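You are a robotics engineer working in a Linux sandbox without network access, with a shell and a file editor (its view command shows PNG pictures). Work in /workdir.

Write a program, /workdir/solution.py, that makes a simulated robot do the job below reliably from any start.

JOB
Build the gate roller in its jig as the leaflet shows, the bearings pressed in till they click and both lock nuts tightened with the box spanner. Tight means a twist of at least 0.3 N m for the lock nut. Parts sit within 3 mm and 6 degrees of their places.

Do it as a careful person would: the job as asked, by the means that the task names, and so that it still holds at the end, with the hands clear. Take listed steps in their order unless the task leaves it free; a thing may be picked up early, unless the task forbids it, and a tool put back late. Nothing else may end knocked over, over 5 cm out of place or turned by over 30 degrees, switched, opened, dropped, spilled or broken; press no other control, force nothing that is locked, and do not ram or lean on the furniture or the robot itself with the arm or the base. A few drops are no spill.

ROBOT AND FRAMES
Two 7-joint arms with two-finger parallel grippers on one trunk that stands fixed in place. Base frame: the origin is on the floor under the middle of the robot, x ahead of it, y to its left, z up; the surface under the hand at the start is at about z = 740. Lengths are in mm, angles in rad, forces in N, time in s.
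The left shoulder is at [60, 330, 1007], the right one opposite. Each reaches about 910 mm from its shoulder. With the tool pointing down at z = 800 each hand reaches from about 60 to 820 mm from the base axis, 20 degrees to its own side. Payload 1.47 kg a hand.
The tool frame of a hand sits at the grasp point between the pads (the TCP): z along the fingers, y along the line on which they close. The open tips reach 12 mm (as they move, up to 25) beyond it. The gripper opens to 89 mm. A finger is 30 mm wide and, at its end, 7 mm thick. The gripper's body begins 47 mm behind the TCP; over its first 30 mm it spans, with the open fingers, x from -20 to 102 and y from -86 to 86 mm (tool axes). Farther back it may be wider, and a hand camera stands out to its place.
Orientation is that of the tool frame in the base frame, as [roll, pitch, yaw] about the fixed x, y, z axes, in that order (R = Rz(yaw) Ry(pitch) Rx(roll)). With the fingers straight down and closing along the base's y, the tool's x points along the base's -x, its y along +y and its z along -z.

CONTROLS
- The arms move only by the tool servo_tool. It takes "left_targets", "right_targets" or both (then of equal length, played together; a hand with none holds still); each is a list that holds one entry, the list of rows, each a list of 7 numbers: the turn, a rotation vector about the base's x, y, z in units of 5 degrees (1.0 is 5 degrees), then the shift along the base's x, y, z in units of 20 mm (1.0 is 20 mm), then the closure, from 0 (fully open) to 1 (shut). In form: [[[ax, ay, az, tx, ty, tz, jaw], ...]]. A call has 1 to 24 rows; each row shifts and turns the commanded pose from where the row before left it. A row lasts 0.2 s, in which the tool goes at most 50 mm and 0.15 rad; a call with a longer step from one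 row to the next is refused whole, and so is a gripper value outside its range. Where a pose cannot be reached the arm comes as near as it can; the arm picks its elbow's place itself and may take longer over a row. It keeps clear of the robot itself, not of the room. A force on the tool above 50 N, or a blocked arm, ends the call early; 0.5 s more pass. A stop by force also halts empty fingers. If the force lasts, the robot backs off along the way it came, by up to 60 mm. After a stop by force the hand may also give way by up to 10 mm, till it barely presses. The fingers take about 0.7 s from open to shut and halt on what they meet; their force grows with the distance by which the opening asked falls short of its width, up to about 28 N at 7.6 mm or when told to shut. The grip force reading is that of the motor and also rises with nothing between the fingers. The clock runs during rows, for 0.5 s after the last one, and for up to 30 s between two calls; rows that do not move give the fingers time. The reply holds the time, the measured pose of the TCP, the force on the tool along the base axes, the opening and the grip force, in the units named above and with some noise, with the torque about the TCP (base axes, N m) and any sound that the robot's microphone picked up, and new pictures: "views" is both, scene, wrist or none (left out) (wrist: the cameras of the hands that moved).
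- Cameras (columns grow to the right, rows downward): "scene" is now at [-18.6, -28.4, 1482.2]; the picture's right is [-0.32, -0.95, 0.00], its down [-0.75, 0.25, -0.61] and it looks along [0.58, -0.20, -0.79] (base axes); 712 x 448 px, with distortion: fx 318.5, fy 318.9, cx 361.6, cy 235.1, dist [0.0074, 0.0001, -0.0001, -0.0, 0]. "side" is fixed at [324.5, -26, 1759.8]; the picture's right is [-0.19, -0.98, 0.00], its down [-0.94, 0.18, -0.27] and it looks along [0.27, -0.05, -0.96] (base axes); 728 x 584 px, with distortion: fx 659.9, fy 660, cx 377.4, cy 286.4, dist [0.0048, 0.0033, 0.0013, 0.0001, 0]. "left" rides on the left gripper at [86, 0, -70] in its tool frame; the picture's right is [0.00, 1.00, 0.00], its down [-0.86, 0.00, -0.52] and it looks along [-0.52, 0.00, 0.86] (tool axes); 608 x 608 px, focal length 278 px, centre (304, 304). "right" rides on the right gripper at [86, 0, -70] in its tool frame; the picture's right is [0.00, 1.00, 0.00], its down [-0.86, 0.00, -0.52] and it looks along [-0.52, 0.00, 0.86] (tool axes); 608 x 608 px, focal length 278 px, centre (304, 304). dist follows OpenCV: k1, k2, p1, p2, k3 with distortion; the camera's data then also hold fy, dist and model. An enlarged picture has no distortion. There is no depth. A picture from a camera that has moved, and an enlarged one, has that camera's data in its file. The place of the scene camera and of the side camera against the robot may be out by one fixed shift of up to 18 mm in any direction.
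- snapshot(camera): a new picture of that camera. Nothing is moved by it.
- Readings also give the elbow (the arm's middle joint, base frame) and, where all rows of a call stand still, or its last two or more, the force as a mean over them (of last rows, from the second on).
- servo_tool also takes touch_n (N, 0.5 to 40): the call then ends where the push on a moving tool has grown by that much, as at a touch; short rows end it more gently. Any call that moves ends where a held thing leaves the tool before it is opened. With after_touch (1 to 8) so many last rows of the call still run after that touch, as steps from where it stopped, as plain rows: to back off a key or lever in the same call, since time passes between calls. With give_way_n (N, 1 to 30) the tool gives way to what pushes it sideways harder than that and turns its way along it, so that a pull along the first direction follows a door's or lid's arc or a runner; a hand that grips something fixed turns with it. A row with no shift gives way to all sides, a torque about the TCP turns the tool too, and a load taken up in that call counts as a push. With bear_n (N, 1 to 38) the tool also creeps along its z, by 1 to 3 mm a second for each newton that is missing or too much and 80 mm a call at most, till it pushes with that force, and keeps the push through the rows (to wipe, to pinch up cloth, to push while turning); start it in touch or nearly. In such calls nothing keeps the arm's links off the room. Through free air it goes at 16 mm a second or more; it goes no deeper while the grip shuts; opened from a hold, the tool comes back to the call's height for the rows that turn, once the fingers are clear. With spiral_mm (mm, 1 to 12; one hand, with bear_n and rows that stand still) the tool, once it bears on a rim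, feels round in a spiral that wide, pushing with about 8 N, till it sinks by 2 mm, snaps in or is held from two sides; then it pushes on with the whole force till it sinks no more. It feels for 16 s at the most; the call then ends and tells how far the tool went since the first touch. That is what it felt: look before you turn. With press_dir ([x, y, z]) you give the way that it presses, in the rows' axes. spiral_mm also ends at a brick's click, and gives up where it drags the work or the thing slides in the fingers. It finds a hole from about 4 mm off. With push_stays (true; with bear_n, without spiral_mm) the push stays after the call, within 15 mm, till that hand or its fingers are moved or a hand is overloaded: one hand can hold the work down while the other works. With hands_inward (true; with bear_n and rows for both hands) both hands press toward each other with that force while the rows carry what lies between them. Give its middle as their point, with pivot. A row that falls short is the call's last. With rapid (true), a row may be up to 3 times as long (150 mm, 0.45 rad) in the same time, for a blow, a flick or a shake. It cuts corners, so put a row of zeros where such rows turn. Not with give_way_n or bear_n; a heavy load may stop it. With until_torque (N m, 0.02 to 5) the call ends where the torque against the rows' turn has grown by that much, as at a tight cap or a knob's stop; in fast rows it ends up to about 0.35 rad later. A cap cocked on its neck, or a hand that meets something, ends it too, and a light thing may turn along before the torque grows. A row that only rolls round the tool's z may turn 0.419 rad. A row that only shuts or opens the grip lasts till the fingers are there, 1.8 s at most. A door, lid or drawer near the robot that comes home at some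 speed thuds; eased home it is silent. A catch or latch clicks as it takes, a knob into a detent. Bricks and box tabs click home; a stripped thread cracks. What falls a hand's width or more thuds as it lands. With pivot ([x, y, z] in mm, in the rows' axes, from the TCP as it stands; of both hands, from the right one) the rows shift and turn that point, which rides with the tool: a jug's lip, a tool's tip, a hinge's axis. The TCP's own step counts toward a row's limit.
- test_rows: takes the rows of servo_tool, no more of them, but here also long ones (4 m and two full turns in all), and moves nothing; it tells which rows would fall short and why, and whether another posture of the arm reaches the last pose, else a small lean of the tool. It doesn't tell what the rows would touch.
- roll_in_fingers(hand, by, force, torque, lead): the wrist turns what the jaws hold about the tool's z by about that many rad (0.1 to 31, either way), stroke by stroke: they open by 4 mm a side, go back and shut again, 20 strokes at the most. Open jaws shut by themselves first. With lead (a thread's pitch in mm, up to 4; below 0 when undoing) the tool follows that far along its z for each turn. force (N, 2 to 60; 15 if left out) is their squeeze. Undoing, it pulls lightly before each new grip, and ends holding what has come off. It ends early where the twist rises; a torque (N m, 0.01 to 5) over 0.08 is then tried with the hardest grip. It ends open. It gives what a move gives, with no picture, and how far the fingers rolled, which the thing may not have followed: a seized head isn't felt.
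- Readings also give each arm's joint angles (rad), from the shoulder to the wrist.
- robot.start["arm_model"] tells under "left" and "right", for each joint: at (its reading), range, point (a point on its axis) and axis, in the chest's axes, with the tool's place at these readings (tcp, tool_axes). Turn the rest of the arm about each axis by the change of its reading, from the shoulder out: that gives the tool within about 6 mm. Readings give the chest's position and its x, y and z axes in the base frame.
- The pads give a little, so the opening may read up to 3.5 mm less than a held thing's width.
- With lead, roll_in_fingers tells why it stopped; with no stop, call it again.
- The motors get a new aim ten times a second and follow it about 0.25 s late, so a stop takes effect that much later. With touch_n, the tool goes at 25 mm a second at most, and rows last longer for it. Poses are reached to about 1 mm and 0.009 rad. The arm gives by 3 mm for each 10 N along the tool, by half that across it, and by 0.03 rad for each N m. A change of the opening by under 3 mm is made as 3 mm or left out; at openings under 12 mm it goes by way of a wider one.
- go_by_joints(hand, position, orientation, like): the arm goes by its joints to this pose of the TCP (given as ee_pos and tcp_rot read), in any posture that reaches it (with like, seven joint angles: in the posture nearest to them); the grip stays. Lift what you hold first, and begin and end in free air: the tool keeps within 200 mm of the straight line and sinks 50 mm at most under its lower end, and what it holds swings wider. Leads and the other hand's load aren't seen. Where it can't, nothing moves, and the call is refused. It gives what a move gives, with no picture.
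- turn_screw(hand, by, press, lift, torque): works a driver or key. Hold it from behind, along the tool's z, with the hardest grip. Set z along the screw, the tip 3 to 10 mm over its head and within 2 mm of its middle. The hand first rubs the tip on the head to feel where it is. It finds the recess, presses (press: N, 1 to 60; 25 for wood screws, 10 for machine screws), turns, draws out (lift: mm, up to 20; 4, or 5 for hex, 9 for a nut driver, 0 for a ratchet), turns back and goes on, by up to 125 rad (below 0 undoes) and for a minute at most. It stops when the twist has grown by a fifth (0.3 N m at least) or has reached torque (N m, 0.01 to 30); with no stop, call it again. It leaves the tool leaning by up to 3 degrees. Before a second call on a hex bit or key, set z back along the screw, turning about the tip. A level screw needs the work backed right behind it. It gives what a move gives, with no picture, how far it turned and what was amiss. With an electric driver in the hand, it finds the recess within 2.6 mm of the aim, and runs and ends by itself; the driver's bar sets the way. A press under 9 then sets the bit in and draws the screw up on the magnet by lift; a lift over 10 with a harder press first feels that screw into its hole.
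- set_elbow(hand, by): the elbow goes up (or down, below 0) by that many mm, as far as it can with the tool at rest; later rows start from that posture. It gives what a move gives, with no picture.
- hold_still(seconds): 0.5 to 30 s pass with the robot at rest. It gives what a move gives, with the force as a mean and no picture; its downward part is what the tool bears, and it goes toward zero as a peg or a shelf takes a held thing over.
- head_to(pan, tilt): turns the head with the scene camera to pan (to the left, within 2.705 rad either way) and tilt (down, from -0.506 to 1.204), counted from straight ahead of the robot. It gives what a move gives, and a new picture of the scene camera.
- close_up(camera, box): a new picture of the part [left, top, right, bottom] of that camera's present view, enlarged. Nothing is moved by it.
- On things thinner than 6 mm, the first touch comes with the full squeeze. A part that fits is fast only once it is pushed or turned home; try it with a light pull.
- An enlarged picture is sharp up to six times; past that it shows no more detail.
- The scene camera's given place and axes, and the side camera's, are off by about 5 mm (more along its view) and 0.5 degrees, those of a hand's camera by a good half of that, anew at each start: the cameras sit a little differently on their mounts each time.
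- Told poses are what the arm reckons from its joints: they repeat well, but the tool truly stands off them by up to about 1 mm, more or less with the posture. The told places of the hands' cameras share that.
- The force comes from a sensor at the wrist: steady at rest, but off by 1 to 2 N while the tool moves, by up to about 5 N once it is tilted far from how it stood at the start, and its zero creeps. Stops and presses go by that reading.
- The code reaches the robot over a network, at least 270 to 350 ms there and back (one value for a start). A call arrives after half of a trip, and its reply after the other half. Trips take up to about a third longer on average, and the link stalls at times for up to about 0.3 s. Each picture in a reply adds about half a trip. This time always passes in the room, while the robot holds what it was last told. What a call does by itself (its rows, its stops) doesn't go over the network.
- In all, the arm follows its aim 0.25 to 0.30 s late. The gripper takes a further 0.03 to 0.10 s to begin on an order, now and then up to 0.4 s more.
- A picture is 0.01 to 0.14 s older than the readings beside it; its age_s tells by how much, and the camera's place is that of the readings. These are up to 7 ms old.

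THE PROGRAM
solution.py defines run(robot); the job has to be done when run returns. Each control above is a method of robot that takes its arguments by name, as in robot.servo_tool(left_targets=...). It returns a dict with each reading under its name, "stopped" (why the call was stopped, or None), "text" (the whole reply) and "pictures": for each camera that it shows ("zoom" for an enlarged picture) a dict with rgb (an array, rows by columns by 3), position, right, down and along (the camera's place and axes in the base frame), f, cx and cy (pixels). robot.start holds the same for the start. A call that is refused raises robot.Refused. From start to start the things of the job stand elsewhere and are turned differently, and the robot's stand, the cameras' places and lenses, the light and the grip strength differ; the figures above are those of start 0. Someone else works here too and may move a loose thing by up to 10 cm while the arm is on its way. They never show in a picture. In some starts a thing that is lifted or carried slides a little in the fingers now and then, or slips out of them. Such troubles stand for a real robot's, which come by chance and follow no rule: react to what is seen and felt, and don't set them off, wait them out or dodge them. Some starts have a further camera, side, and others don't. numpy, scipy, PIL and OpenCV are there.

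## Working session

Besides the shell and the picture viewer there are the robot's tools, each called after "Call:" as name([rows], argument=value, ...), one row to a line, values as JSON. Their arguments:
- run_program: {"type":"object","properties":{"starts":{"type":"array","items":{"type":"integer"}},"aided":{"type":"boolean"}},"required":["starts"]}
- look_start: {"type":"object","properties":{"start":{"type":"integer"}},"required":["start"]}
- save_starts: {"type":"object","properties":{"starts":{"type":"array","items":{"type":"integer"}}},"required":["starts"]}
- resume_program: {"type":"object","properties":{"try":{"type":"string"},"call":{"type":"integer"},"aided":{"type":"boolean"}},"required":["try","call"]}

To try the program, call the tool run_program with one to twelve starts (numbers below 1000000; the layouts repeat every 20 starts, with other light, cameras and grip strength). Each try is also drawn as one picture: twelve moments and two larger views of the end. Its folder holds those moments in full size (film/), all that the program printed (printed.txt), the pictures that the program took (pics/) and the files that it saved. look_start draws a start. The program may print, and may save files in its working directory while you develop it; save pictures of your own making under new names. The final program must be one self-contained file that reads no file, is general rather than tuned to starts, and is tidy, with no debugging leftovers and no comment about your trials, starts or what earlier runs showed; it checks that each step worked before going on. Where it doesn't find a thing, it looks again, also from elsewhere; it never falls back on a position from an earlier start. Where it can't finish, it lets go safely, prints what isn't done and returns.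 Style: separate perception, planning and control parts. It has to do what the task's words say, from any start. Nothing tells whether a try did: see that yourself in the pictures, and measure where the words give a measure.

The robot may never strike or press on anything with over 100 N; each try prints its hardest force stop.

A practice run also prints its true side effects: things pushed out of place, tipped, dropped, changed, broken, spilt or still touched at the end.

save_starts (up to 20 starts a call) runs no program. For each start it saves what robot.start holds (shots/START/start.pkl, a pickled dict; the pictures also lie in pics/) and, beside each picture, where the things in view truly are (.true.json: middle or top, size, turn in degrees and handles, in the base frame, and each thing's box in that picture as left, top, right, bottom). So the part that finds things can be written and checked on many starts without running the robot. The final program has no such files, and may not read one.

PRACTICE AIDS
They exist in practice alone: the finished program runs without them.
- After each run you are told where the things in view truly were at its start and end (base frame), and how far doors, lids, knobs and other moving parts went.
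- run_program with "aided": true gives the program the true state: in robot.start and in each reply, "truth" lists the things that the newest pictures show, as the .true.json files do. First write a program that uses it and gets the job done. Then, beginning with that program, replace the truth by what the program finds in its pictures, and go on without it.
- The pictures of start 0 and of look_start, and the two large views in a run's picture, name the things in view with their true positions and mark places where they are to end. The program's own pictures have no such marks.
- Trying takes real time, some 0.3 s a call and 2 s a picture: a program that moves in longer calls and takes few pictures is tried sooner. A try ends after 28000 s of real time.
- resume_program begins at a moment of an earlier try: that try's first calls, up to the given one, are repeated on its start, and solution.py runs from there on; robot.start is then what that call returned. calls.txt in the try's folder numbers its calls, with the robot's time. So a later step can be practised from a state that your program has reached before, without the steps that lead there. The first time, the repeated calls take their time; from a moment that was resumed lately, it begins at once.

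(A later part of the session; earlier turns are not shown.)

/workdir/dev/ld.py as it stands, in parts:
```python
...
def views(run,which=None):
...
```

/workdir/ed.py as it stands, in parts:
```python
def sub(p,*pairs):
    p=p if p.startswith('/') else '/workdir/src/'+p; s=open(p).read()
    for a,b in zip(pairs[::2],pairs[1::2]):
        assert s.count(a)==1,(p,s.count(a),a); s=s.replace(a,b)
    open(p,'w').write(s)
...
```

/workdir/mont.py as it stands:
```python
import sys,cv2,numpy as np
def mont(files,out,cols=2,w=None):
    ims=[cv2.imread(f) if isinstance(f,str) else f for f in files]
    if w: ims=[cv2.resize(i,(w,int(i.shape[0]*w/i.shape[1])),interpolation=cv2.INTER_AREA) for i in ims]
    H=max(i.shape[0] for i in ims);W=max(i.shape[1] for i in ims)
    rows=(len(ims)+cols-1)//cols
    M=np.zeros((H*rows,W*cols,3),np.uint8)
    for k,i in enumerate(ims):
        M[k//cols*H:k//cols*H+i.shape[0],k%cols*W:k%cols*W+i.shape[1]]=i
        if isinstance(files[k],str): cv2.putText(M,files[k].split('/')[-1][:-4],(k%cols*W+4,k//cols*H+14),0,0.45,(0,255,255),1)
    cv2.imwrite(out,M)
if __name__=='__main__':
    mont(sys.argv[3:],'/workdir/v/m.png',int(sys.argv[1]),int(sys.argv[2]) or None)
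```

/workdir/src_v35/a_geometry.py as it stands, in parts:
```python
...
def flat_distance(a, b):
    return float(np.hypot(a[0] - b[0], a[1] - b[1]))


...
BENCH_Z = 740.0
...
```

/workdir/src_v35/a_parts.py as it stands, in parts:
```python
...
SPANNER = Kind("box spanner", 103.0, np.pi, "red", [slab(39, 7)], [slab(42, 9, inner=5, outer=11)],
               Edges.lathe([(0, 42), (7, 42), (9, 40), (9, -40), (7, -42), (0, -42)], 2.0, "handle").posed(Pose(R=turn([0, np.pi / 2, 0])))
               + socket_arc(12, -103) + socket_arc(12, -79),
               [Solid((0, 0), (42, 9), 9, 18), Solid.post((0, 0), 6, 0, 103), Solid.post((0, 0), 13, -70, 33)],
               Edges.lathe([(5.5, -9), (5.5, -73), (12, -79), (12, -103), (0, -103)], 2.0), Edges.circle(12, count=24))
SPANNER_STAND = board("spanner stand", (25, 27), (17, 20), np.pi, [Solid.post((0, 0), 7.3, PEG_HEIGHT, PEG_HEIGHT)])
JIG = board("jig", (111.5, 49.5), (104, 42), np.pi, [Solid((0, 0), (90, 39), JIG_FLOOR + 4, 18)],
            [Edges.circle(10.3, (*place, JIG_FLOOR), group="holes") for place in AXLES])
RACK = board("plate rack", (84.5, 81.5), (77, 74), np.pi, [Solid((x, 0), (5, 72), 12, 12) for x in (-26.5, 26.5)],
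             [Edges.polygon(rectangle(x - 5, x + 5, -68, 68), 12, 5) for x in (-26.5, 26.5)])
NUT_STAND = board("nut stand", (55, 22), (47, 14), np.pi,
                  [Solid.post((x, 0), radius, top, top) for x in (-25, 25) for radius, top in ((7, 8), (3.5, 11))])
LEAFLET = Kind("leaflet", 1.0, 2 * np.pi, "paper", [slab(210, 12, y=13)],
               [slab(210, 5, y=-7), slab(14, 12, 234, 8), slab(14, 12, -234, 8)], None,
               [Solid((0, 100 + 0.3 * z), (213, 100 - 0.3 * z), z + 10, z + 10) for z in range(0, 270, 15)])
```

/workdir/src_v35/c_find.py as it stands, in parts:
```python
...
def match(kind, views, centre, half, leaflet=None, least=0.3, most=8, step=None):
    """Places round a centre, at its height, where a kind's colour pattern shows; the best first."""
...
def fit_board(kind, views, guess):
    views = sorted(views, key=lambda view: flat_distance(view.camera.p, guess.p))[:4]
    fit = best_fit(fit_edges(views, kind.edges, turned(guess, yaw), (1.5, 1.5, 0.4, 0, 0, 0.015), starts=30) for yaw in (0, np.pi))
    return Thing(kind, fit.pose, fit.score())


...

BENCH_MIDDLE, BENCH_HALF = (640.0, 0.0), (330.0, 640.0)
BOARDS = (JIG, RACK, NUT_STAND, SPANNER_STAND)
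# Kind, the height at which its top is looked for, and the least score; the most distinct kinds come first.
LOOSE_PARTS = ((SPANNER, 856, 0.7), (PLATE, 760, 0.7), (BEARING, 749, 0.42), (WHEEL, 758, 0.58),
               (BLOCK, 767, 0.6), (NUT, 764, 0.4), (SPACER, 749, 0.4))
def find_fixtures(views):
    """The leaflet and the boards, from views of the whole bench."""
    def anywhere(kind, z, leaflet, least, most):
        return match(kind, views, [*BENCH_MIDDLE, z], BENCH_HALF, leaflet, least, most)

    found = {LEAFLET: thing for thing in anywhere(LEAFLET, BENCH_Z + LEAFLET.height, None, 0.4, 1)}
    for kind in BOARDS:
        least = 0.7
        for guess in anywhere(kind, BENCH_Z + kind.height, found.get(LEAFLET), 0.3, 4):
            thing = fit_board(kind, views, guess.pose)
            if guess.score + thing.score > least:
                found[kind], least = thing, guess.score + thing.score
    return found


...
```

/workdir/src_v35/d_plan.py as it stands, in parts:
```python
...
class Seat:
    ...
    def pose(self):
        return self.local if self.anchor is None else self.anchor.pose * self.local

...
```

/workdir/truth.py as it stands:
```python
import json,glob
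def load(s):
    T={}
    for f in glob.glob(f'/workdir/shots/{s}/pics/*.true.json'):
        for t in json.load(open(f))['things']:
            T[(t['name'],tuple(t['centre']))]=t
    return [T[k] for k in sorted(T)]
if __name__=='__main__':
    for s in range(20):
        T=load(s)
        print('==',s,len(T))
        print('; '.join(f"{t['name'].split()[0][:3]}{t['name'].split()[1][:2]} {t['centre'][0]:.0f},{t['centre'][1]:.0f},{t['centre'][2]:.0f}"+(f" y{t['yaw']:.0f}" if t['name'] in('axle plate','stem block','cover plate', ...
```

```bash
cd /workdir && cat > dev/b1.py <<'EOF'
exec(open('/workdir/dev/ld.py').read())
for d in sys.argv[1:]:
    V=[v for v in views(d,range(14)) if v is not None]
    lf=match(LEAFLET,V,[*BENCH_MIDDLE,BENCH_Z+1],BENCH_HALF,None,0.2,1); out=f"{d[-12:]} leaf {lf[0].score:.2f}"
    for kind in BOARDS:
        r=sorted(((g.score+fit_board(kind,V,g.pose).score,g.score) for g in match(kind,V,[*BENCH_MIDDLE,BENCH_Z+12],BENCH_HALF,lf[0],0.2,4)),reverse=True)
        out+=f" | {kind.name[:7]} "+' '.join(f"{a:.2f}({b:.2f})" for a,b in r[:2])
    print(out,flush=True)
EOF
(timeout 520 python3 dev/b1.py runs/033_* runs/035_* runs/031_start24* > /tmp/b1a.txt &  timeout 520 python3 dev/b1.py runs/032_* runs/031_start25* > /tmp/b1b.txt; wait); cat /tmp/b1a.txt /tmp/b1b.txt
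```

```text
033_start254 leaf 0.72 | jig 1.15(0.60) 0.61(0.38) | plate r 1.07(0.59) 0.51(0.37) | nut sta 1.34(0.66) 0.63(0.37) | spanner 0.91(0.56) 0.57(0.39)
033_start256 leaf 0.72 | jig 1.13(0.74) 0.56(0.37) | plate r 0.98(0.61) 0.52(0.38) | nut sta 1.36(0.67) 0.60(0.34) | spanner 0.72(0.46) 0.51(0.35)
033_start261 leaf 0.73 | jig 1.28(0.66) 0.61(0.42) | plate r 1.20(0.71) 0.59(0.42) | nut sta 1.25(0.63) 0.63(0.43) | spanner 1.25(0.86) 0.70(0.41)
035_start256 leaf 0.72 | jig 1.11(0.71) 0.55(0.36) | plate r 1.00(0.60) 0.51(0.37) | nut sta 1.35(0.67) 0.60(0.35) | spanner 0.75(0.46) 0.55(0.36)
035_start261 leaf 0.73 | jig 1.27(0.66) 0.59(0.41) | plate r 1.15(0.68) 0.56(0.41) | nut sta 1.29(0.65) 0.62(0.35) | spanner 1.21(0.87) 0.64(0.41)
035_start264 leaf 0.74 | jig 1.18(0.64) 0.61(0.37) | plate r 0.98(0.54) 0.50(0.36) | nut sta 1.31(0.68) 0.64(0.40) | spanner 0.90(0.60) 0.55(0.40)
035_start266 leaf 0.76 | jig 1.14(0.66) 0.57(0.41) | plate r 1.18(0.70) 0.53(0.40) | nut sta 1.16(0.64) 0.60(0.34) | spanner 1.15(0.87) 0.65(0.42)
035_start267 leaf 0.72 | jig 1.12(0.58) 0.62(0.40) | plate r 1.11(0.61) 0.60(0.43) | nut sta 1.27(0.68) 0.60(0.37) | spanner 1.38(0.84) 0.69(0.38)
035_start268 leaf 0.76 | jig 1.05(0.59) 0.58(0.41) | plate r 1.07(0.62) 0.51(0.34) | nut sta 1.23(0.66) 0.65(0.36) | spanner 0.91(0.53) 0.52(0.35)
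035_start269 leaf 0.74 | jig 1.05(0.60) 0.58(0.39) | plate r 1.09(0.67) 0.51(0.36) | nut sta 1.11(0.58) 0.69(0.51) | spanner 0.91(0.60) 0.56(0.41)
035_start271 leaf 0.71 | jig 1.00(0.57) 0.53(0.37) | plate r 0.95(0.57) 0.50(0.35) | nut sta 1.25(0.65) 0.60(0.43) | spanner 0.98(0.59) 0.61(0.40)
031_start241 leaf 0.70 | jig 1.17(0.60) 0.54(0.37) | plate r 1.20(0.66) 0.57(0.40) | nut sta 1.30(0.68) 0.65(0.37) | spanner 1.21(0.88) 0.58(0.39)
031_start242 leaf 0.74 | jig 1.23(0.63) 0.57(0.40) | plate r 0.80(0.53) 0.60(0.48) | nut sta 1.26(0.67) 0.62(0.35) | spanner 1.39(0.90) 0.67(0.44)
031_start243 leaf 0.77 | jig 1.00(0.59) 0.56(0.35) | plate r 1.03(0.61) 0.54(0.40) | nut sta 1.06(0.50) 0.57(0.37) | spanner 0.91(0.56) 0.58(0.40)
031_start244 leaf 0.70 | jig 1.28(0.73) 0.62(0.39) | plate r 1.02(0.53) 0.52(0.37) | nut sta 1.33(0.67) 0.71(0.46) | spanner 0.92(0.59) 0.56(0.41)
031_start246 leaf 0.74 | jig 1.11(0.59) 0.57(0.38) | plate r 1.17(0.68) 0.50(0.36) | nut sta 1.27(0.71) 0.63(0.43) | spanner 1.14(0.84) 0.60(0.38)
031_start247 leaf 0.73 | jig 1.03(0.61) 0.59(0.36) | plate r 1.02(0.58) 0.53(0.37) | nut sta 1.07(0.58) 0.52(0.33) | spanner 1.31(0.81) 0.68(0.38)
031_start248 leaf 0.74 | jig 1.18(0.70) 0.59(0.43) | plate r 1.07(0.61) 0.54(0.38) | nut sta 1.04(0.52) 0.58(0.37) | spanner 1.07(0.62) 0.62(0.41)
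031_start249 leaf 0.72 | jig 1.18(0.62) 0.64(0.38) | plate r 1.22(0.71) 0.55(0.37) | nut sta 1.32(0.67) 0.63(0.38) | spanner 0.92(0.59) 0.56(0.42)
032_start254 leaf 0.71 | jig 1.14(0.60) 0.61(0.39) | plate r 1.05(0.58) 0.51(0.37) | nut sta 1.32(0.64) 0.64(0.38) | spanner 0.89(0.56) 0.58(0.41)
032_start255 leaf 0.71 | jig 1.18(0.64) 0.58(0.41) | plate r 1.12(0.72) 0.56(0.46) | nut sta 1.05(0.64) 0.67(0.53) | spanner 1.26(0.87) 0.70(0.45)
032_start256 leaf 0.72 | jig 1.08(0.71) 0.56(0.37) | plate r 1.00(0.60) 0.52(0.37) | nut sta 1.32(0.65) 0.59(0.34) | spanner 0.75(0.47) 0.55(0.37)
032_start257 leaf 0.74 | jig 1.10(0.63) 0.58(0.41) | plate r 1.13(0.70) 0.50(0.38) | nut sta 1.27(0.65) 0.56(0.37) | spanner 1.19(0.89) 0.62(0.40)
032_start258 leaf 0.66 | jig 1.28(0.67) 0.58(0.41) | plate r 1.04(0.61) 0.53(0.40) | nut sta 1.22(0.70) 0.62(0.34) | spanner 1.24(0.84) 0.71(0.39)
032_start259 leaf 0.76 | jig 1.02(0.55) 0.54(0.38) | plate r 1.10(0.64) 0.51(0.40) | nut sta 1.17(0.63) 0.55(0.32) | spanner 1.17(0.87) 0.63(0.41)
032_start260 leaf 0.79 | jig 1.13(0.63) 0.59(0.39) | plate r 1.09(0.67) 0.51(0.37) | nut sta 1.28(0.62) 0.68(0.43) | spanner 0.93(0.57) 0.53(0.38)
032_start261 leaf 0.73 | jig 1.28(0.67) 0.60(0.41) | plate r 1.15(0.68) 0.59(0.41) | nut sta 1.26(0.65) 0.58(0.44) | spanner 1.23(0.89) 0.67(0.43)
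032_start262 leaf 0.75 | jig 1.15(0.61) 0.52(0.40) | plate r 0.81(0.56) 0.60(0.50) | nut sta 1.16(0.61) 0.70(0.37) | spanner 1.26(0.89) 0.72(0.43)
032_start263 leaf 0.75 | jig 1.08(0.63) 0.52(0.34) | plate r 1.04(0.65) 0.56(0.41) | nut sta 1.28(0.63) 0.57(0.34) | spanner 0.90(0.57) 0.57(0.39)
032_start264 leaf 0.74 | jig 1.19(0.65) 0.61(0.37) | plate r 0.99(0.55) 0.50(0.37) | nut sta 1.31(0.68) 0.65(0.37) | spanner 0.90(0.59) 0.59(0.43)
032_start265 leaf 0.69 | jig 1.26(0.64) 0.62(0.40) | plate r 1.11(0.60) 0.62(0.45) | nut sta 1.28(0.67) 0.62(0.35) | spanner 1.20(0.84) 0.65(0.42)
031_start251 leaf 0.75 | jig 1.07(0.59) 0.55(0.36) | plate r 0.94(0.56) 0.46(0.34) | nut sta 1.19(0.57) 0.60(0.37) | spanner 1.03(0.64) 0.57(0.38)
031_start252 leaf 0.80 | jig 1.13(0.65) 0.58(0.37) | plate r 1.06(0.64) 0.53(0.38) | nut sta 1.19(0.56) 0.59(0.34) | spanner 0.80(0.51) 0.62(0.42)
031_start253 leaf 0.79 | jig 1.23(0.63) 0.58(0.39) | plate r 1.02(0.57) 0.54(0.36) | nut sta 1.26(0.67) 0.63(0.40) | spanner 1.19(0.72) 0.60(0.37)
```

```bash
cd /workdir && python3 - <<'EOF'
from ed import *
sub('c_find.py','''    """The leaflet and the boards, from views of the whole bench."""
''','''    """The leaflet and the boards, from views of the whole bench. The spanner partly hides its stand, but also marks it."""
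''','''    for kind in BOARDS:
        least = 0.7
''','''    spanners = anywhere(SPANNER, SPANNER_TOP, found.get(LEAFLET), 0.7, 1)
    for kind in BOARDS:
        least = 0.7
''','''            if guess.score + thing.score > least:
                found[kind], least = thing, guess.score + thing.score
''','''            is_marked = kind is SPANNER_STAND and any(flat_distance(each.pose.p, thing.pose.p) < 8 for each in spanners)
            score = guess.score + thing.score + 0.3 * is_marked
            if score > least:
                found[kind], least = thing, score
''','''


BENCH_MIDDLE, BENCH_HALF''','''

BENCH_MIDDLE, BENCH_HALF''','''BOARDS = (JIG, RACK, NUT_STAND, SPANNER_STAND)
''','''BOARDS = (JIG, RACK, NUT_STAND, SPANNER_STAND)
SPANNER_TOP = BENCH_Z + SPANNER_STAND.height + SPANNER.height + 1.0
''','(SPANNER, 856, 0.7)','(SPANNER, SPANNER_TOP, 0.7)')
EOF
cat > dev/b2.py <<'EOF'
exec(open('/workdir/dev/ld.py').read())
for d in sys.argv[1:]:
    V=[v for v in views(d,range(14)) if v is not None]
    f=find_fixtures(V); print(d[-12:],len(f),f[SPANNER_STAND].pose.p,round(np.degrees(f[SPANNER_STAND].pose.yaw)),flush=True)
EOF
python3 dev/b2.py runs/033_* runs/031_start252 runs/032_start262 runs/035_start268; cat src/c_stray.py
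```

```text
033_start254 5 [550.52 389.65 751.49] 180
033_start256 5 [551.09 440.26 751.78] -180
033_start261 5 [550.4  489.38 751.71] 180
031_start252 5 [599.67 439.82 751.49] -180
032_start262 5 [549.41 540.47 752.  ] 0
035_start268 5 [600.25 388.79 751.67] -180


EDGE_WAYS = 8


@functools.lru_cache(maxsize=None)
def attitudes(kind, step=0.2):
    """Rotations that cover all the ways in which a kind of part may lie."""
    count, rotations = int(4 * np.pi / step ** 2), []
    for i in range(count // 2 if kind.is_reversible else count):
        rotations += [(2.39996 * i, np.arccos(1 - (2 * i + 1) / count), spin) for spin in np.arange(0, kind.whole_turn or step, step)]
    return Rotation.from_euler("ZYZ", rotations).as_matrix().astype(np.float32)


def edge_layers(view, grid):
    """For each of some directions, how near each cell of a grid lies to an edge of the view that runs that way."""
    fine = Grid(grid.frame, grid.middle * grid.step, grid.step / 3)
    tones = fine.redraw(view, view.tones)
    dx, dy = cv2.Sobel(tones, -1, 1, 0) / 4, cv2.Sobel(tones, -1, 0, 1) / 4
    doubled = np.sum((dx + 1j * dy) ** 2, axis=2) * cv2.erode(fine.redraw(view, view.free_of_gripper), np.ones((5, 5)))
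    crests = cv2.Canny((1000 * dx).astype(np.int16), (1000 * dy).astype(np.int16), 15, 15, L2gradient=True) > 0
    layers = []
    for way in np.arange(EDGE_WAYS) * 2 * np.pi / EDGE_WAYS:
        strength = crests * abs(doubled) / (abs(doubled) + 0.15 ** 2) * ramp(-np.cos(np.angle(doubled) - way), 0.4, 0.85)
        spread = cv2.GaussianBlur(cv2.dilate(strength.astype(np.float32), cv2.getStructuringElement(cv2.MORPH_ELLIPSE, (7, 7))), (0, 0), 1.5)
        layers.append(spread[::3, ::3])
    return layers


def attitude_scores(kind, view, centre, shifts, cell):
    """How well a view's edges and colours fit a part at each shift from a centre, attitude by attitude."""
    eye = view.camera.p - centre
    frame = Pose(centre, Rotation.align_vectors([eye], [UP])[0].as_matrix())
    distance, flat = np.linalg.norm(eye), (frame.R[:, :2] / cell).astype(np.float32)
    places = np.round(shifts @ flat / (1 - shifts @ frame.R[:, 2:] / distance)).astype(int)
    span, reach = np.abs(places).max(), int(1.25 * kind.extent / cell)
    grid, slots = Grid(frame, (span + reach) * cell, cell), (places + span) @ [1, 2 * span + 1]
    layers = np.array([*edge_layers(view, grid), grid.redraw(view, view.cue_of(kind))])
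    windows = np.lib.stride_tricks.sliding_window_view((100 * layers).astype(np.uint8), (2 * span + 1,) * 2, axis=(1, 2))
    edges = kind.all_edges.where(slice(None, None, 3))
    body = np.random.default_rng(0).choice(np.vstack([0.7 * solid.surface() + 0.3 * solid.centre for solid in kind.solids]), 30)
    for rotation in attitudes(kind):
        shown = edges.shown_to(kind.middle + eye @ rotation)
        points, tangents = (np.vstack([edges.points[shown], body]) - kind.middle) @ rotation.T, edges.tangents[shown] @ rotation.T @ flat
        cells = np.clip(np.round(points @ flat / (1 - points @ frame.R[:, 2:] / distance)).astype(int) + reach, 0, 2 * reach)
        ways = np.full(len(points), EDGE_WAYS)
        ways[:len(tangents)] = np.round(np.arctan2(tangents[:, 1], tangents[:, 0]) * EDGE_WAYS / np.pi) % EDGE_WAYS
        total = windows[ways, cells[:, 1], cells[:, 0]].sum(axis=0, dtype=np.uint16)
        yield (total / (len(cells) + 8)).take(slots)


def colour_contrast(thing, view):
    """How much more of its own colours a view shows inside a thing's outline than round it."""
    inside = np.zeros(view.rgb.shape[:2], np.uint8)
    for solid in thing.kind.solids:
        cv2.fillConvexPoly(inside, cv2.convexHull(view.project(thing.pose(solid.surface())).astype(np.int32)), 1)
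    away = cv2.distanceTransform(1 - inside, cv2.DIST_L2, 3) / view.scale(thing.pose.p)
    cue, around = view.cue_of(thing.kind), ((away > 1) & (away < 6)).astype(np.uint8)
    return cv2.mean(cue, inside & view.free_of_gripper)[0] - cv2.mean(cue, around & view.free_of_gripper)[0]


def search_range(kind):
    """How far a part's middle may lie from the spot where its colour shows."""
    return 12 + 0.4 * kind.extent + np.linalg.norm(kind.solids[0].centre - kind.middle)


def search_pose(kind, views, near):
    """The pose of a part that close-ups from several sides show near a point, however it lies; or None."""
    cell, half, depth = kind.extent / 16, search_range(kind), max(28.0, 0.6 * kind.extent)
    across, heights = np.arange(-half, half, cell), np.arange(max(-depth, BENCH_Z - near[2]), depth, 2 * cell)
    shifts = np.stack(np.meshgrid(across, across, heights), axis=-1).reshape(-1, 3)
    totals = map(sum, zip(*(attitude_scores(kind, view, near, shifts, cell) for view in views)))
    scores, places = zip(*((total.max(), near + shifts[total.argmax()]) for total in totals))
    guesses = []
    for i in np.argsort(scores)[:-400:-1]:
        guess = Pose(places[i], attitudes(kind)[i])
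        if len(guesses) < 16 and not any(guess.is_near(other, 3 * cell, 0.3) for other in guesses):
            guesses.append(guess)
    edges, doubt = kind.all_edges.posed(Pose(-kind.middle)), (cell, cell, cell, 0.07, 0.07, 0.07 * (kind.period > 0))
    fits = sorted((fit_edges(views, edges, guess, doubt, starts=30) for guess in guesses), key=Fit.score)
    fit = best_fit(fit_edges(views, edges, each.pose, doubt) for each in fits[-3:])
    thing = Thing(kind, fit.pose * Pose(-kind.middle), fit.score())
    if kind.is_reversible and thing.pose.R[2, 2] < 0:
        thing.pose *= kind.turned_over
    contrast = np.mean([colour_contrast(thing, view) for view in views])
    say('search', thing, contrast)
    return thing if thing.score > 0.4 and contrast > 0.12 and thing.score + contrast > 0.72 else None


def find_spots(kind, views, fixtures, middle, half):
    """Points on the bench, or higher up over the jig, where a kind's colours show in a patch of about a part's size."""
    def patches(grid):
        cue = np.max([cue_map(views, colour, grid, fixtures.get(LEAFLET)) for colour in kind.colours], axis=0)
        return cv2.GaussianBlur(cue, (0, 0), 7 / grid.step) * (cv2.GaussianBlur(cue, (0, 0), 55 / grid.step) < 0.25)

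    grids = [Grid(Pose([*middle, BENCH_Z + height]), np.add(half, 100), 2.5) for height in (min(kind.extent, 25), 40, 66)]
    levels = np.array([patches(grid) for grid in grids])
    levels[1:] *= fixtures[JIG].distance(grids[0].point(np.dstack(np.meshgrid(*map(np.arange, grids[0].size))))) < 5
    strength, spots = levels.max(axis=0), []
    strength *= strength == cv2.dilate(strength, np.ones((3, 3)))
    while strength.max() > 0.18:
        cell = cv2.minMaxLoc(strength)[3]
        spots.append(grids[levels[:, cell[1], cell[0]].argmax()].point(cell))
        cv2.circle(strength, cell, int(1.3 * search_range(kind) / grids[0].step), 0, -1)
    return [spot for spot in spots if np.all(np.abs(spot[:2] - middle) < half)]


def accounts_for(things, kind, spot):
    """Whether one of some things may be what shows a kind's colours at a spot."""
    column = spot + np.outer(np.arange(-30, 31, 6), UP)
    return any(thing.distance(column).min() < 8 for thing in things if thing.kind not in BOARDS and set(thing.kind.colours) & set(kind.colours))
```

```bash
cd /workdir && cat src/d_plan.py
```

```text
# =============================================================================
# Planning
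# =============================================================================

WRIST_LENGTH, WRIST_OFFSET = 247.0, 76.0
MOST_STRETCH = 640.0
MOST_WRIST_TURN = 2.85
MOST_LEAN = 1.25
HOVER = 25.0
APPROACH = 30.0
SHOVE = 35.0
AIMING_HEIGHT = 13.0


class Scene:
    """The things on the bench as last seen: fixtures, loose parts, and parts that are built in."""

    def __init__(self):
        self.fixtures, self.loose, self.built = {}, [], []
        self.failed_holds = []

    def things(self):
        return [*self.fixtures.values(), *self.loose, *self.built]

    def loosen(self, thing):
        self.built.remove(thing)
        self.loose.insert(0, thing)

    def level_under(self, point):
        """The height of the bench, or of the topmost thing, straight under a point."""
        return max([BENCH_Z] + [thing.pose.p[2] for thing in self.things() if thing.distance([*point[:2], thing.pose.p[2] - 1]) < 0])

    def clearance(self, points, margins=0.0, without=(), bench=True):
        """Least distance, beyond their margins, from points to the bench and to the things on it."""
        least = np.min(points[..., 2] - BENCH_Z - margins) if bench else np.inf
        low, high = points.reshape(-1, 3).min(axis=0), points.reshape(-1, 3).max(axis=0)
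        for thing in self.things():
            if least >= 0 and thing not in without and flat_distance(thing.pose.p, np.clip(thing.pose.p, low, high)) < thing.kind.size + 30:
                least = min(least, np.min(thing.distance(points) - margins))
        return float(least)


def bearing_from_shoulder(side, point):
    return float(np.arctan2(point[1] - SHOULDERS[side][1], point[0] - SHOULDERS[side][0]))


def nearest_side(point):
    return min(SHOULDERS, key=lambda side: flat_distance(SHOULDERS[side], point))


def wrist_turn(side, pose):
    """The tool's yaw from facing outward; the last joint's dead side lies at half a turn."""
    return wrap(pose.yaw - bearing_from_shoulder(side, pose.p))


def stretch(side, pose):
    """Least distance from shoulder to wrist with the tool at this pose."""
    axis = pose.R[:, 2]
    span = pose.p - WRIST_LENGTH * axis - SHOULDERS[side]
    along = span @ axis
    return float(np.hypot(along, np.linalg.norm(span - along * axis) - WRIST_OFFSET))


def heading(side, pose):
    """The outward, sideways and upward parts of a frame's z axis, as seen from a shoulder."""
    return turn(-UP * bearing_from_shoulder(side, pose.p)) @ pose.R[:, 2]


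def may_lean(side, pose):
    """Whether the arm can follow the tool's lean.

    The tool must not come in line with the forearm, save at full stretch, and wrist and elbow must not swing out
    toward the room's walls. So it leans far only at some distance from the shoulder, with the wrist toward the other arm.
    """
    outward, sideways, upward = heading(side, pose)
    radius, sign = flat_distance(SHOULDERS[side], pose.p), SIGNS[side]
    forearm = (radius + 1.3 * (pose.p[2] - BENCH_Z)) / 1000 - 0.16
    has_room = radius > 420 and -0.14 < sign * wrist_turn(side, pose) < 2.2
    return (outward < max(0.06, forearm - 0.15) + 0.6 * abs(sideways) + max(radius - 810, 0) / 200
            and sign * pose(-UP * WRIST_LENGTH)[1] < max(sign * pose.p[1] + 30, 500)
            and -upward >= np.cos(MOST_LEAN if has_room else 0.65 if radius > 420 or pose.R[2, 0] < 0 else 0.3))


def eased(side, pose):
    """A pose with its lean cut back to what the arm allows."""
    while not may_lean(side, pose):
        pose = Pose(pose.p, turn(0.1 * np.cross(UP, pose.R[:, 2])) @ pose.R)
    return pose


def reaches(side, *poses):
    return all(stretch(side, pose) <= MOST_STRETCH and may_lean(side, pose)
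               and abs(wrist_turn(side, pose)) <= MOST_WRIST_TURN - 0.7 * max(pose.R[2, 0], 0) for pose in poses)


def drawn_in(side, pose):
    """A pose brought toward the shoulder as far as the arm's length asks."""
    excess = max(0.0, stretch(side, pose) - MOST_STRETCH)
    return pose.shifted(turn(UP * bearing_from_shoulder(side, pose.p)) @ [-1.1 * excess, 0, 0])


def between(start, goal, pace, spin=0.14, swing=None):
    """Poses along a straight leg, on which the tool swings about the vertical by the angle given, or the short way."""
    swing = wrap(goal.yaw - start.yaw) if swing is None else swing
    lean = turn_between(start.R, turn(-UP * swing) @ goal.R)
    count = int(max(1, np.ceil(np.linalg.norm(goal.p - start.p) / pace), np.ceil((abs(swing) + np.linalg.norm(lean)) / spin)))
    return [Pose(start.p + (goal.p - start.p) * share, turn(UP * swing * share) @ turn(lean * share) @ start.R)
            for share in np.arange(1, count + 1) / count]


@functools.lru_cache(maxsize=None)
def gripper_points(opening, slack):
    """Points on the gripper and its camera, with the fingers broader by some slack, and the room that each needs."""
    points, margins = [], []
    for low, high in [*gripper_boxes(opening), *CAMERA_AND_WRIST]:
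        is_finger = high[2] > tip_reach(opening) - 20
        wider = np.array([slack, slack, 0]) * is_finger
        points.append(box_points(low - wider, high + wider, 4.0 if is_finger else 11.0 if high[2] > -100 else 25.0))
        margins.append(np.full(len(points[-1]), 0.7 if is_finger else 2.0 + 2 * slack))
    return np.vstack(points), np.concatenate(margins)


@functools.lru_cache(maxsize=None)
def part_points(kind):
    """Points on the surface of a kind of part."""
    return np.vstack([solid.surface() for solid in kind.solids])


def gripper_fits(scene, poses, opening, slack, without=()):
    points, margins = gripper_points(round(opening), slack)
    return all(scene.clearance(pose(points), margins, without) >= 0 for pose in poses)


def route(scene, side, start, wrist, goal, opening, load=None):
    """Poses up, across and down again, no higher than the things on the way ask. A load goes low and slowly.

    The wrist, whose turn at the start is given, goes round by the side that its last joint allows.
    """
    swing = bearing_from_shoulder(side, goal.p) + wrist_turn(side, goal) - bearing_from_shoulder(side, start.p) - wrist
    line = [start, *(eased(side, pose) for pose in between(start, goal, 30.0 if load is None else 20.0, 0.13, swing)[:-1]), goal]
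    points = gripper_points(round(opening), 0.0)[0]
    if load is not None:
        points = np.vstack([points, load.pose(part_points(load.kind))])
    room = np.clip(min(scene.clearance(end(points)) for end in (start, goal)) - 0.5, 8.0, 15.0)

    def at(pose, height):
        return drawn_in(side, pose.raised(height - pose.p[2]))

    def least_height(pose):
        height = pose.p[2] if load is None else min(start.p[2], goal.p[2])
        while height < 1060 and scene.clearance(at(pose, height)(points)) < room:
            height += 6.0
        return height

    heights = [start.p[2], *map(least_height, line[1:-1]), goal.p[2]]
    return [at(pose, min(max(heights[:i + 2]), max(heights[max(0, i - 1):]))) for i, pose in enumerate(line)]


def clear_height(scene, thing):
    """How far a thing has to rise to be well clear of all others."""
    points = thing.pose(part_points(thing.kind))
    return next((rise for rise in np.arange(HOVER, 90, 5.0) if scene.clearance(points + UP * rise, without=[thing]) > 8), 90.0)


def look_pose(scene, side, point, height, radius, offset):
    """A pose from which the camera sees some radius round a point, from over it or from some way back and to the side."""
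    def cost(choice):
        back, higher, lean = choice
        farthest = np.arctan2(back + offset[0] + min(radius, height / 2), height + higher) - lean
        return 600 * max(farthest - SIGHT_AHEAD, 0) + abs(back + 10) + 0.5 * higher + 20 * lean

    outward = bearing_from_shoulder(side, point)
    for back, higher, lean in sorted(itertools.product((-90, -50, -10, 30, 70, 120), (0, 25, 50, 80), np.arange(6) * 0.15), key=cost):
        axes = tool_axes(outward, lean)
        pose = Pose(point + turn(UP * outward) @ [-back - offset[0], offset[1], height + higher] - axes @ HAND_CAMERA.p, axes)
        if (stretch(side, pose) < MOST_STRETCH - 10 and may_lean(side, pose) and flat_distance(pose.p, SHOULDERS[side]) > 220
                and scene.clearance(pose(gripper_points(round(FULL_OPENING), 0.0)[0])) > 14):
            return pose
    return None


def sight_pose(scene, side, over, opening, load, marks):
    """A pose beside the one over a seat from which the camera sees some marks past the load, from as nearly above as it can."""
    hand = np.vstack([gripper_points(round(opening), 0.0)[0], load.pose(part_points(load.kind))])

    def cost(pose):
        eye = (pose * HAND_CAMERA).p
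        rays = eye + (marks - eye) * np.linspace(0.2, 1.0, 30)[:, None, None]
        hidden = (Thing(load.kind, pose * load.pose).distance(rays).min(axis=0) < 5) | behind_gripper(pose, eye, opening, marks)
        return 300 * hidden.mean() + flat_distance(eye, marks.mean(axis=0)) + 0.6 * np.linalg.norm(pose.p - over.p)

    poses = [over.shifted(turn(UP * over.yaw) @ [-back, aside, higher])
             for back in (0, 25, 45, 70, 95) for aside in (0, 35, -35, 60, -60) for higher in (0, 22, 45)]
    fitting = (pose for pose in sorted(poses, key=cost) if stretch(side, pose) <= MOST_STRETCH and scene.clearance(pose(hand)) > 9)
    return next(fitting, over)


class Seat:
    """A place for a kind of part, given in the frame of the thing that takes it, the anchor.

    depth: how far the part slides into it; period: the turn after which the part fits again, 0 for any;
    edges: those of the anchor by which the camera takes aim; short: how far above it the part is let go.
    """

    def __init__(self, kind, anchor, local, depth, period, edges=None, short=0.0):
        self.kind, self.anchor, self.local, self.depth = kind, anchor, local, depth
        self.period, self.edges, self.short = period, edges, short

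    @property
    def pose(self):
        return self.local if self.anchor is None else self.anchor.pose * self.local

    def height_of(self, thing):
        """How far a thing stands above the seat if it is in line with it, else None."""
        off = self.pose.inverse() * thing.pose
        is_turned = self.period > 0 and abs(wrap(off.yaw, self.period)) > 0.08
        return off.p[2] if np.hypot(*off.p[:2]) < 4 and off.R[2, 2] > np.cos(0.25) and not is_turned else None


def seats_on(plate):
    """The places on the axle plate, in the leaflet's order."""
    def seat(kind, place, top, studs, short=0.0):
        tips = PLATE.edges.where(np.linalg.norm(PLATE.edges.points[:, None, :2] - studs, axis=2).min(axis=1) < 6)
        depth = tips.points[:, 2].max() - top + kind.height
        return Seat(kind, plate, Pose([*place, top]), depth, 2 * np.pi * (len(studs) > 1), tips, short)

    def on_each_axle(kind, top, short=0.0):
        return [seat(kind, axle, top, [axle], short) for axle in AXLES]

    return [*on_each_axle(SPACER, 9), *on_each_axle(WHEEL, 18), *on_each_axle(BEARING, 18, short=6.2), *on_each_axle(SPACER, 27),
            seat(BLOCK, PINS.mean(axis=0), 27, PINS), seat(COVER, (0, 0), 32, AXLES), *on_each_axle(NUT, 41.7, short=9.8)]


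class Handle:
    """Two opposite sides by which a kind of part can be taken.

    middle: the point midway between them; half: half the breadth and height of the patch that a finger bears on;
    yaws: the ways the hand may face; depths, slides: how far beyond and beside the middle the finger tips may end.
    """

    def __init__(self, width, middle, half, yaws, depths, slides=(0,), play=12.0, cost=0.0):
        self.width, self.middle, self.yaws, self.depths = width, np.array(middle, float), yaws, depths
        self.slides, self.play, self.cost = sorted({*slides, *np.negative(slides)}), play, cost
        self.patch = np.array([[x * half[0], 0, z * half[1]] for x in np.linspace(-1, 1, 5) for z in np.linspace(-1, 1, 9)])

    def bearing_share(self, lean, depth, slide):
        """How much of the patch lies well inside a finger's pad."""
        across, _, along = (self.patch @ tool_axes(0, lean)).T
        return float(ramp(np.minimum(depth - along, FINGER_HALF_WIDTH - np.abs(across - slide)), 0, 2).mean())


ALL_ROUND, ALONG, ACROSS = np.arange(24) * np.pi / 12, (0.0, np.pi), (np.pi / 2, -np.pi / 2)
HANDLES = {
    SPACER: [Handle(22, (0, 0, -4.5), (0, 3.7), ALL_ROUND, (6, 3.2, 2, 0.8, -0.3), (0, 5, 9, 12))],
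    BEARING: [Handle(30, (0, 0, -4.5), (0, 3.7), ALL_ROUND, (6, 3.2, 2, 0.8, -0.3), (0, 5, 9, 12))],
    WHEEL: [Handle(56, (0, 0, -9), (0, 8), ALL_ROUND, (7.7, 6.5, 5, 3, 0), (0, 4, 8))],
    NUT: [Handle(17, (0, 0, -5.7), (4.9, 4), ALL_ROUND[::4], (3, 2, 1, 0), (0, 5, 9, 11, 13), 9.0),
          Handle(19.6, (0, 0, -5.7), (0, 4), ALL_ROUND[2::4], (4.5, 3, 2, 1, 0), (0, 5, 9, 11, 13), 9.0, cost=2.5)],
    BLOCK: [Handle(24, (0, -3, -7), (13, 7), ACROSS, (7, 3, 0.7, -1)),
            Handle(50, (0, 0, -3.5), (12, 3.5), ALONG, (3, 1.5, 0), (0, 3), cost=2.0),
            Handle(80.5, (0, -15.3, -13.6), (4, 4), ALONG, (7, 5, 3), (0, 5, 9), 8.0, cost=4.0)],
    PLATE: [Handle(8, (0, -3, 11), (13, 9), ACROSS, (8, 5, 2, -1, -4), play=16.0),
            Handle(34, (0, -3, 11), (0, 9), ALONG, (8, 5, 2, -1), (0, 5), cost=3.0),
            Handle(58, (0, 0, -2.5), (13, 2.5), ALONG, (6.5, 5, 3.5, 1.7), (0, 4), cost=4.0)],
    COVER: [Handle(58, (0, 0, -2.5), (13, 2.5), ALONG, (6.5, 5, 3.5, 1.7, 0), (0, 4, 8))],
    SPANNER: [Handle(18, (0, 0, 0), (13, 0), ALONG, (17, 7), play=20.0),
              Handle(12, (0, 0, -42), (0, 12), ACROSS, (5, 2.5, 0, -2), (0, 5, 9), 16.0, cost=2.0)],
}
LEANS = (0.05, -0.05, *np.arange(-31, 32) / 10)
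# The most play between the open fingers and a part, the slack round the fingers, and what such a fit costs.
TIGHT_TO_ROOMY = ((5.0, -2.5, 12.0), (5.0, 0.5, 6.0), (np.inf, 0.5, 2.0), (np.inf, 2.5, 0.0))
# How far a part may be tilted when it is let go on the bench, and still come to rest upright.
RIGHTS_ITSELF = {SPACER: 0.6, BEARING: 0.6, WHEEL: 0.6, COVER: 0.6, NUT: 0.35, PLATE: 0.35, BLOCK: 0.2, SPANNER: 0.0}


class Grip:
    """An arm's hold on a part: the tool's pose in the part's frame, and where the part is to go."""

    def __init__(self, side, handle, tool, lean, cost, play=np.inf):
        self.side, self.handle, self.tool, self.lean, self.cost = side, handle, tool, lean, cost
        self.opening, self.goal = handle.width + min(handle.play, play), None

    def narrowed(self, play):
        return Grip(self.side, self.handle, self.tool, self.lean, self.cost, play)

    @property
    def is_square(self):
        """Whether the wrist turns the part about its own axis, by its best handle."""
        return self.lean == 0 and self.handle.cost == 0 and flat_distance(self.tool.p, self.handle.middle) < 0.1


def awkwardness(side, pose):
    """Low for a hand that faces outward, leans little, and least of all inward or sideways."""
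    outward, sideways, _ = heading(side, pose)
    return 0.15 * wrist_turn(side, pose) ** 2 + 2.5 * pose.tilt + 6 * sideways ** 2 + 6 * min(outward, 0) ** 2


def backed_off(pose, distance):
    """A tool pose moved upward in the plane of the fingers' pads."""
    way = UP - pose.R[:, 1] * pose.R[2, 1]
    return pose.shifted(distance * way / np.linalg.norm(way))


def grips_in_reach(scene, thing, sides, later_cost):
    """All holds on a thing that an arm reaches, the best first; later_cost tells what a lean will cost at the far end."""
    grips = []
    for handle, lean in itertools.product(HANDLES[thing.kind], LEANS):
        if later_cost(lean) == np.inf:
            continue
        tips = [(depth, slide, handle.bearing_share(lean, depth, slide)) for depth in handle.depths for slide in handle.slides]
        for side, yaw in itertools.product(sides, handle.yaws):
            middle = Pose(handle.middle, tool_axes(yaw, lean)) * Pose(-UP * tip_reach(handle.width))
            taking = thing.pose * middle
            if not may_lean(side, taking) or stretch(side, taking) > MOST_STRETCH + 15:
                continue
            cost = (handle.cost + awkwardness(side, taking) + later_cost(lean) + 0.7 * (side != sides[0])
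                    + 2.0 * sum(taking.is_near(failed, 20, 0.3) for failed in scene.failed_holds))
            grips += [Grip(side, handle, middle * Pose((slide, 0, depth)), lean, cost + 0.01 * (slide ** 2 - depth) + 4 * (1 - share))
                      for depth, slide, share in tips if share > 0.25]
    return sorted(grips, key=lambda grip: grip.cost)


def can_take(scene, thing, grip, slack):
    taking = thing.pose * grip.tool
    way_in = [backed_off(taking, distance) for distance in (0, 8, 18, APPROACH)]
    return (gripper_fits(scene, [taking], grip.handle.width, slack, [thing])
            and reaches(grip.side, taking, way_in[-1], taking.raised(HOVER))
            and gripper_fits(scene, way_in, grip.opening, slack))


def same_poses(pose, period):
    """The poses that a part with this period of symmetry may take in a place."""
    return [turned(pose, yaw) for yaw in np.arange(0, 2 * np.pi - 0.01, period or np.pi / 12)]


def grip_for_seat(scene, thing, seat, sides, square=False):
    """The best hold with which an arm can both take a thing and bring it down into a seat, or None."""
    goals, lead_in = same_poses(seat.pose.raised(seat.short), seat.period), seat.depth - seat.short + AIMING_HEIGHT
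    grips = grips_in_reach(scene, thing, sides, lambda lean: 2.5 * abs(lean) if abs(lean) < 0.75 else np.inf)
    for slack in (3.0, 1.0):
        best, least = None, np.inf
        for grip in grips:
            if grip.cost >= least - 0.3:
                break
            if (square and not grip.is_square) or not can_take(scene, thing, grip, slack):
                continue
            for goal in sorted(goals, key=lambda pose: awkwardness(grip.side, pose * grip.tool))[:8]:
                leaving = goal * grip.tool
                cost = grip.cost + awkwardness(grip.side, leaving) - 2.5 * leaving.tilt
                if (cost < least and reaches(grip.side, leaving, leaving.raised(lead_in))
                        and gripper_fits(scene, [leaving, leaving.raised(10)], grip.handle.width + 6, 1.0, [thing])):
                    best, least, grip.goal = grip, cost, goal
        if best is not None:
            return best
    return None


@functools.lru_cache(maxsize=None)
def setting_down(kind, lean):
    """For a part held with this lean to its axis: the cost and the tool's lean of the best way to set it on the bench.

    Upright is best; failing that it goes on its side, from where another hold can right it.
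    """
    ways = [(np.inf, 0.0)]
    for attitude, allowance in ((0, RIGHTS_ITSELF[kind]), (np.pi / 2, 0.05), (-np.pi / 2, 0.05), (np.pi, 0.05)):
        wanted = wrap(lean - attitude)
        possible = float(np.clip(wanted, -0.4, np.clip(wanted - allowance, 0.9, MOST_LEAN - 0.01)))
        if abs(wanted - possible) <= allowance + 1e-6:
            ways.append((12 * abs(attitude) + 2.5 * abs(possible) + 7 * abs(wanted - possible), possible))
    return min(ways)


def grip_for_bench(scene, thing, sides):
    """The best hold with which an arm can take a thing and set it down gently and as nearly upright as may be, or None."""
    grips = grips_in_reach(scene, thing, sides, lambda lean: setting_down(thing.kind, lean)[0])
    for grip in grips:
        up = tool_axes(0, setting_down(thing.kind, grip.lean)[1])[2]
        finger_corner = up[2] * tip_reach(grip.handle.width) - abs(up[0]) * FINGER_HALF_WIDTH
        grip.cost += 0.3 * max(0.0, np.min(grip.tool.inverse()(part_points(thing.kind)) @ up) - finger_corner)
    best, least = None, np.inf
    for grip in sorted(grips, key=lambda grip: grip.cost):
        for play, slack, cost in TIGHT_TO_ROOMY:
            if grip.cost + cost < least:
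                if not can_take(scene, thing, grip.narrowed(play), slack):
                    break
                best, least = grip.narrowed(play), grip.cost + cost
    return best


def bare_spots(scene, side, radius):
    """Points on the bench, first those that have room for a thing of some radius within easy reach of both arms."""
    def worth(spot):
        room = min(np.min(thing.distance(spot + UP * 5)) for thing in scene.things()) - radius
        far = max(flat_distance(spot, shoulder) for shoulder in SHOULDERS.values())
        return 5 * min(room, 60) - abs(flat_distance(spot, SHOULDERS[side]) - 510) - 2 * max(far, 600)

    return sorted((np.array([x, y, BENCH_Z]) for x in range(400, 701, 25) for y in range(-300, 301, 25)), key=worth, reverse=True)


def bench_pose(scene, side, load, opening):
    """A tool pose that sets a load down on a bare part of the bench, or None."""
    up = load.pose.R[:, 2]
    lean = float(np.arctan2(up[0], -up[2]))
    cost, tool_lean = setting_down(load.kind, lean)
    attitude = turn([0, lean - tool_lean if cost < np.inf else 0, 0])
    levelled = tool_axes(0, lean if cost < np.inf else 0)
    axes = attitude @ turn([np.arcsin(levelled[1] @ up), 0, 0]) @ levelled
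    part = load.pose(part_points(load.kind))
    hand = np.vstack([gripper_points(round(opening), 0.0)[0], part])

    def placed(spot, swing):
        pose = Pose(R=turn(UP * (bearing_from_shoulder(side, spot) + swing)) @ axes)
        return pose.shifted(spot - [*pose(part).mean(axis=0)[:2], pose(hand)[:, 2].min()])

    for spot in bare_spots(scene, side, np.ptp(part, axis=0).max() / 2):
        # A part left on its side is easiest to right with its top pointing away from the shoulder.
        for pose in sorted((placed(spot, swing) for swing in np.arange(-5, 6) * 0.4),
                           key=lambda pose: awkwardness(side, pose) - 12 * min(heading(side, pose * load.pose)[0], 0)):
            if (reaches(side, pose, pose.raised(HOVER)) and scene.clearance(pose(hand), bench=False) > 12
                    and not any(pose.is_near(failed, 60, 0.3) for failed in scene.failed_holds)):
                return pose
    return None


def shove_poses(scene, side, thing):
    """Where shut fingers begin and end a push that moves a thing toward free room; or None."""
    points = thing.pose(part_points(thing.kind))
    middle = points.mean(axis=0)

    def room(way):
        return min(scene.clearance(points + SHOVE * way, without=[thing], bench=False), 25) - 0.2 * flat_distance(middle + SHOVE * way, BENCH_MIDDLE)

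    for way in sorted((turn(UP * yaw)[:, 0] for yaw in ALL_ROUND), key=room, reverse=True):
        behind = middle - way * (np.max((middle - points) @ way) + 11)
        for tips, quarter in itertools.product((middle[2] - 2, points[:, 2].max() - 4), ACROSS):
            start = Pose([*behind[:2], tips + tip_reach(0)], tool_axes(np.arctan2(way[1], way[0]) + quarter))
            end = start.shifted(SHOVE * way)
            if (reaches(side, start.raised(APPROACH), end.raised(APPROACH)) and gripper_fits(scene, [start, start.raised(15)], 0, 1.0)
                    and gripper_fits(scene, between(start, end, 10.0), 0, 1.0, [thing])):
                return start, end
    return None
```

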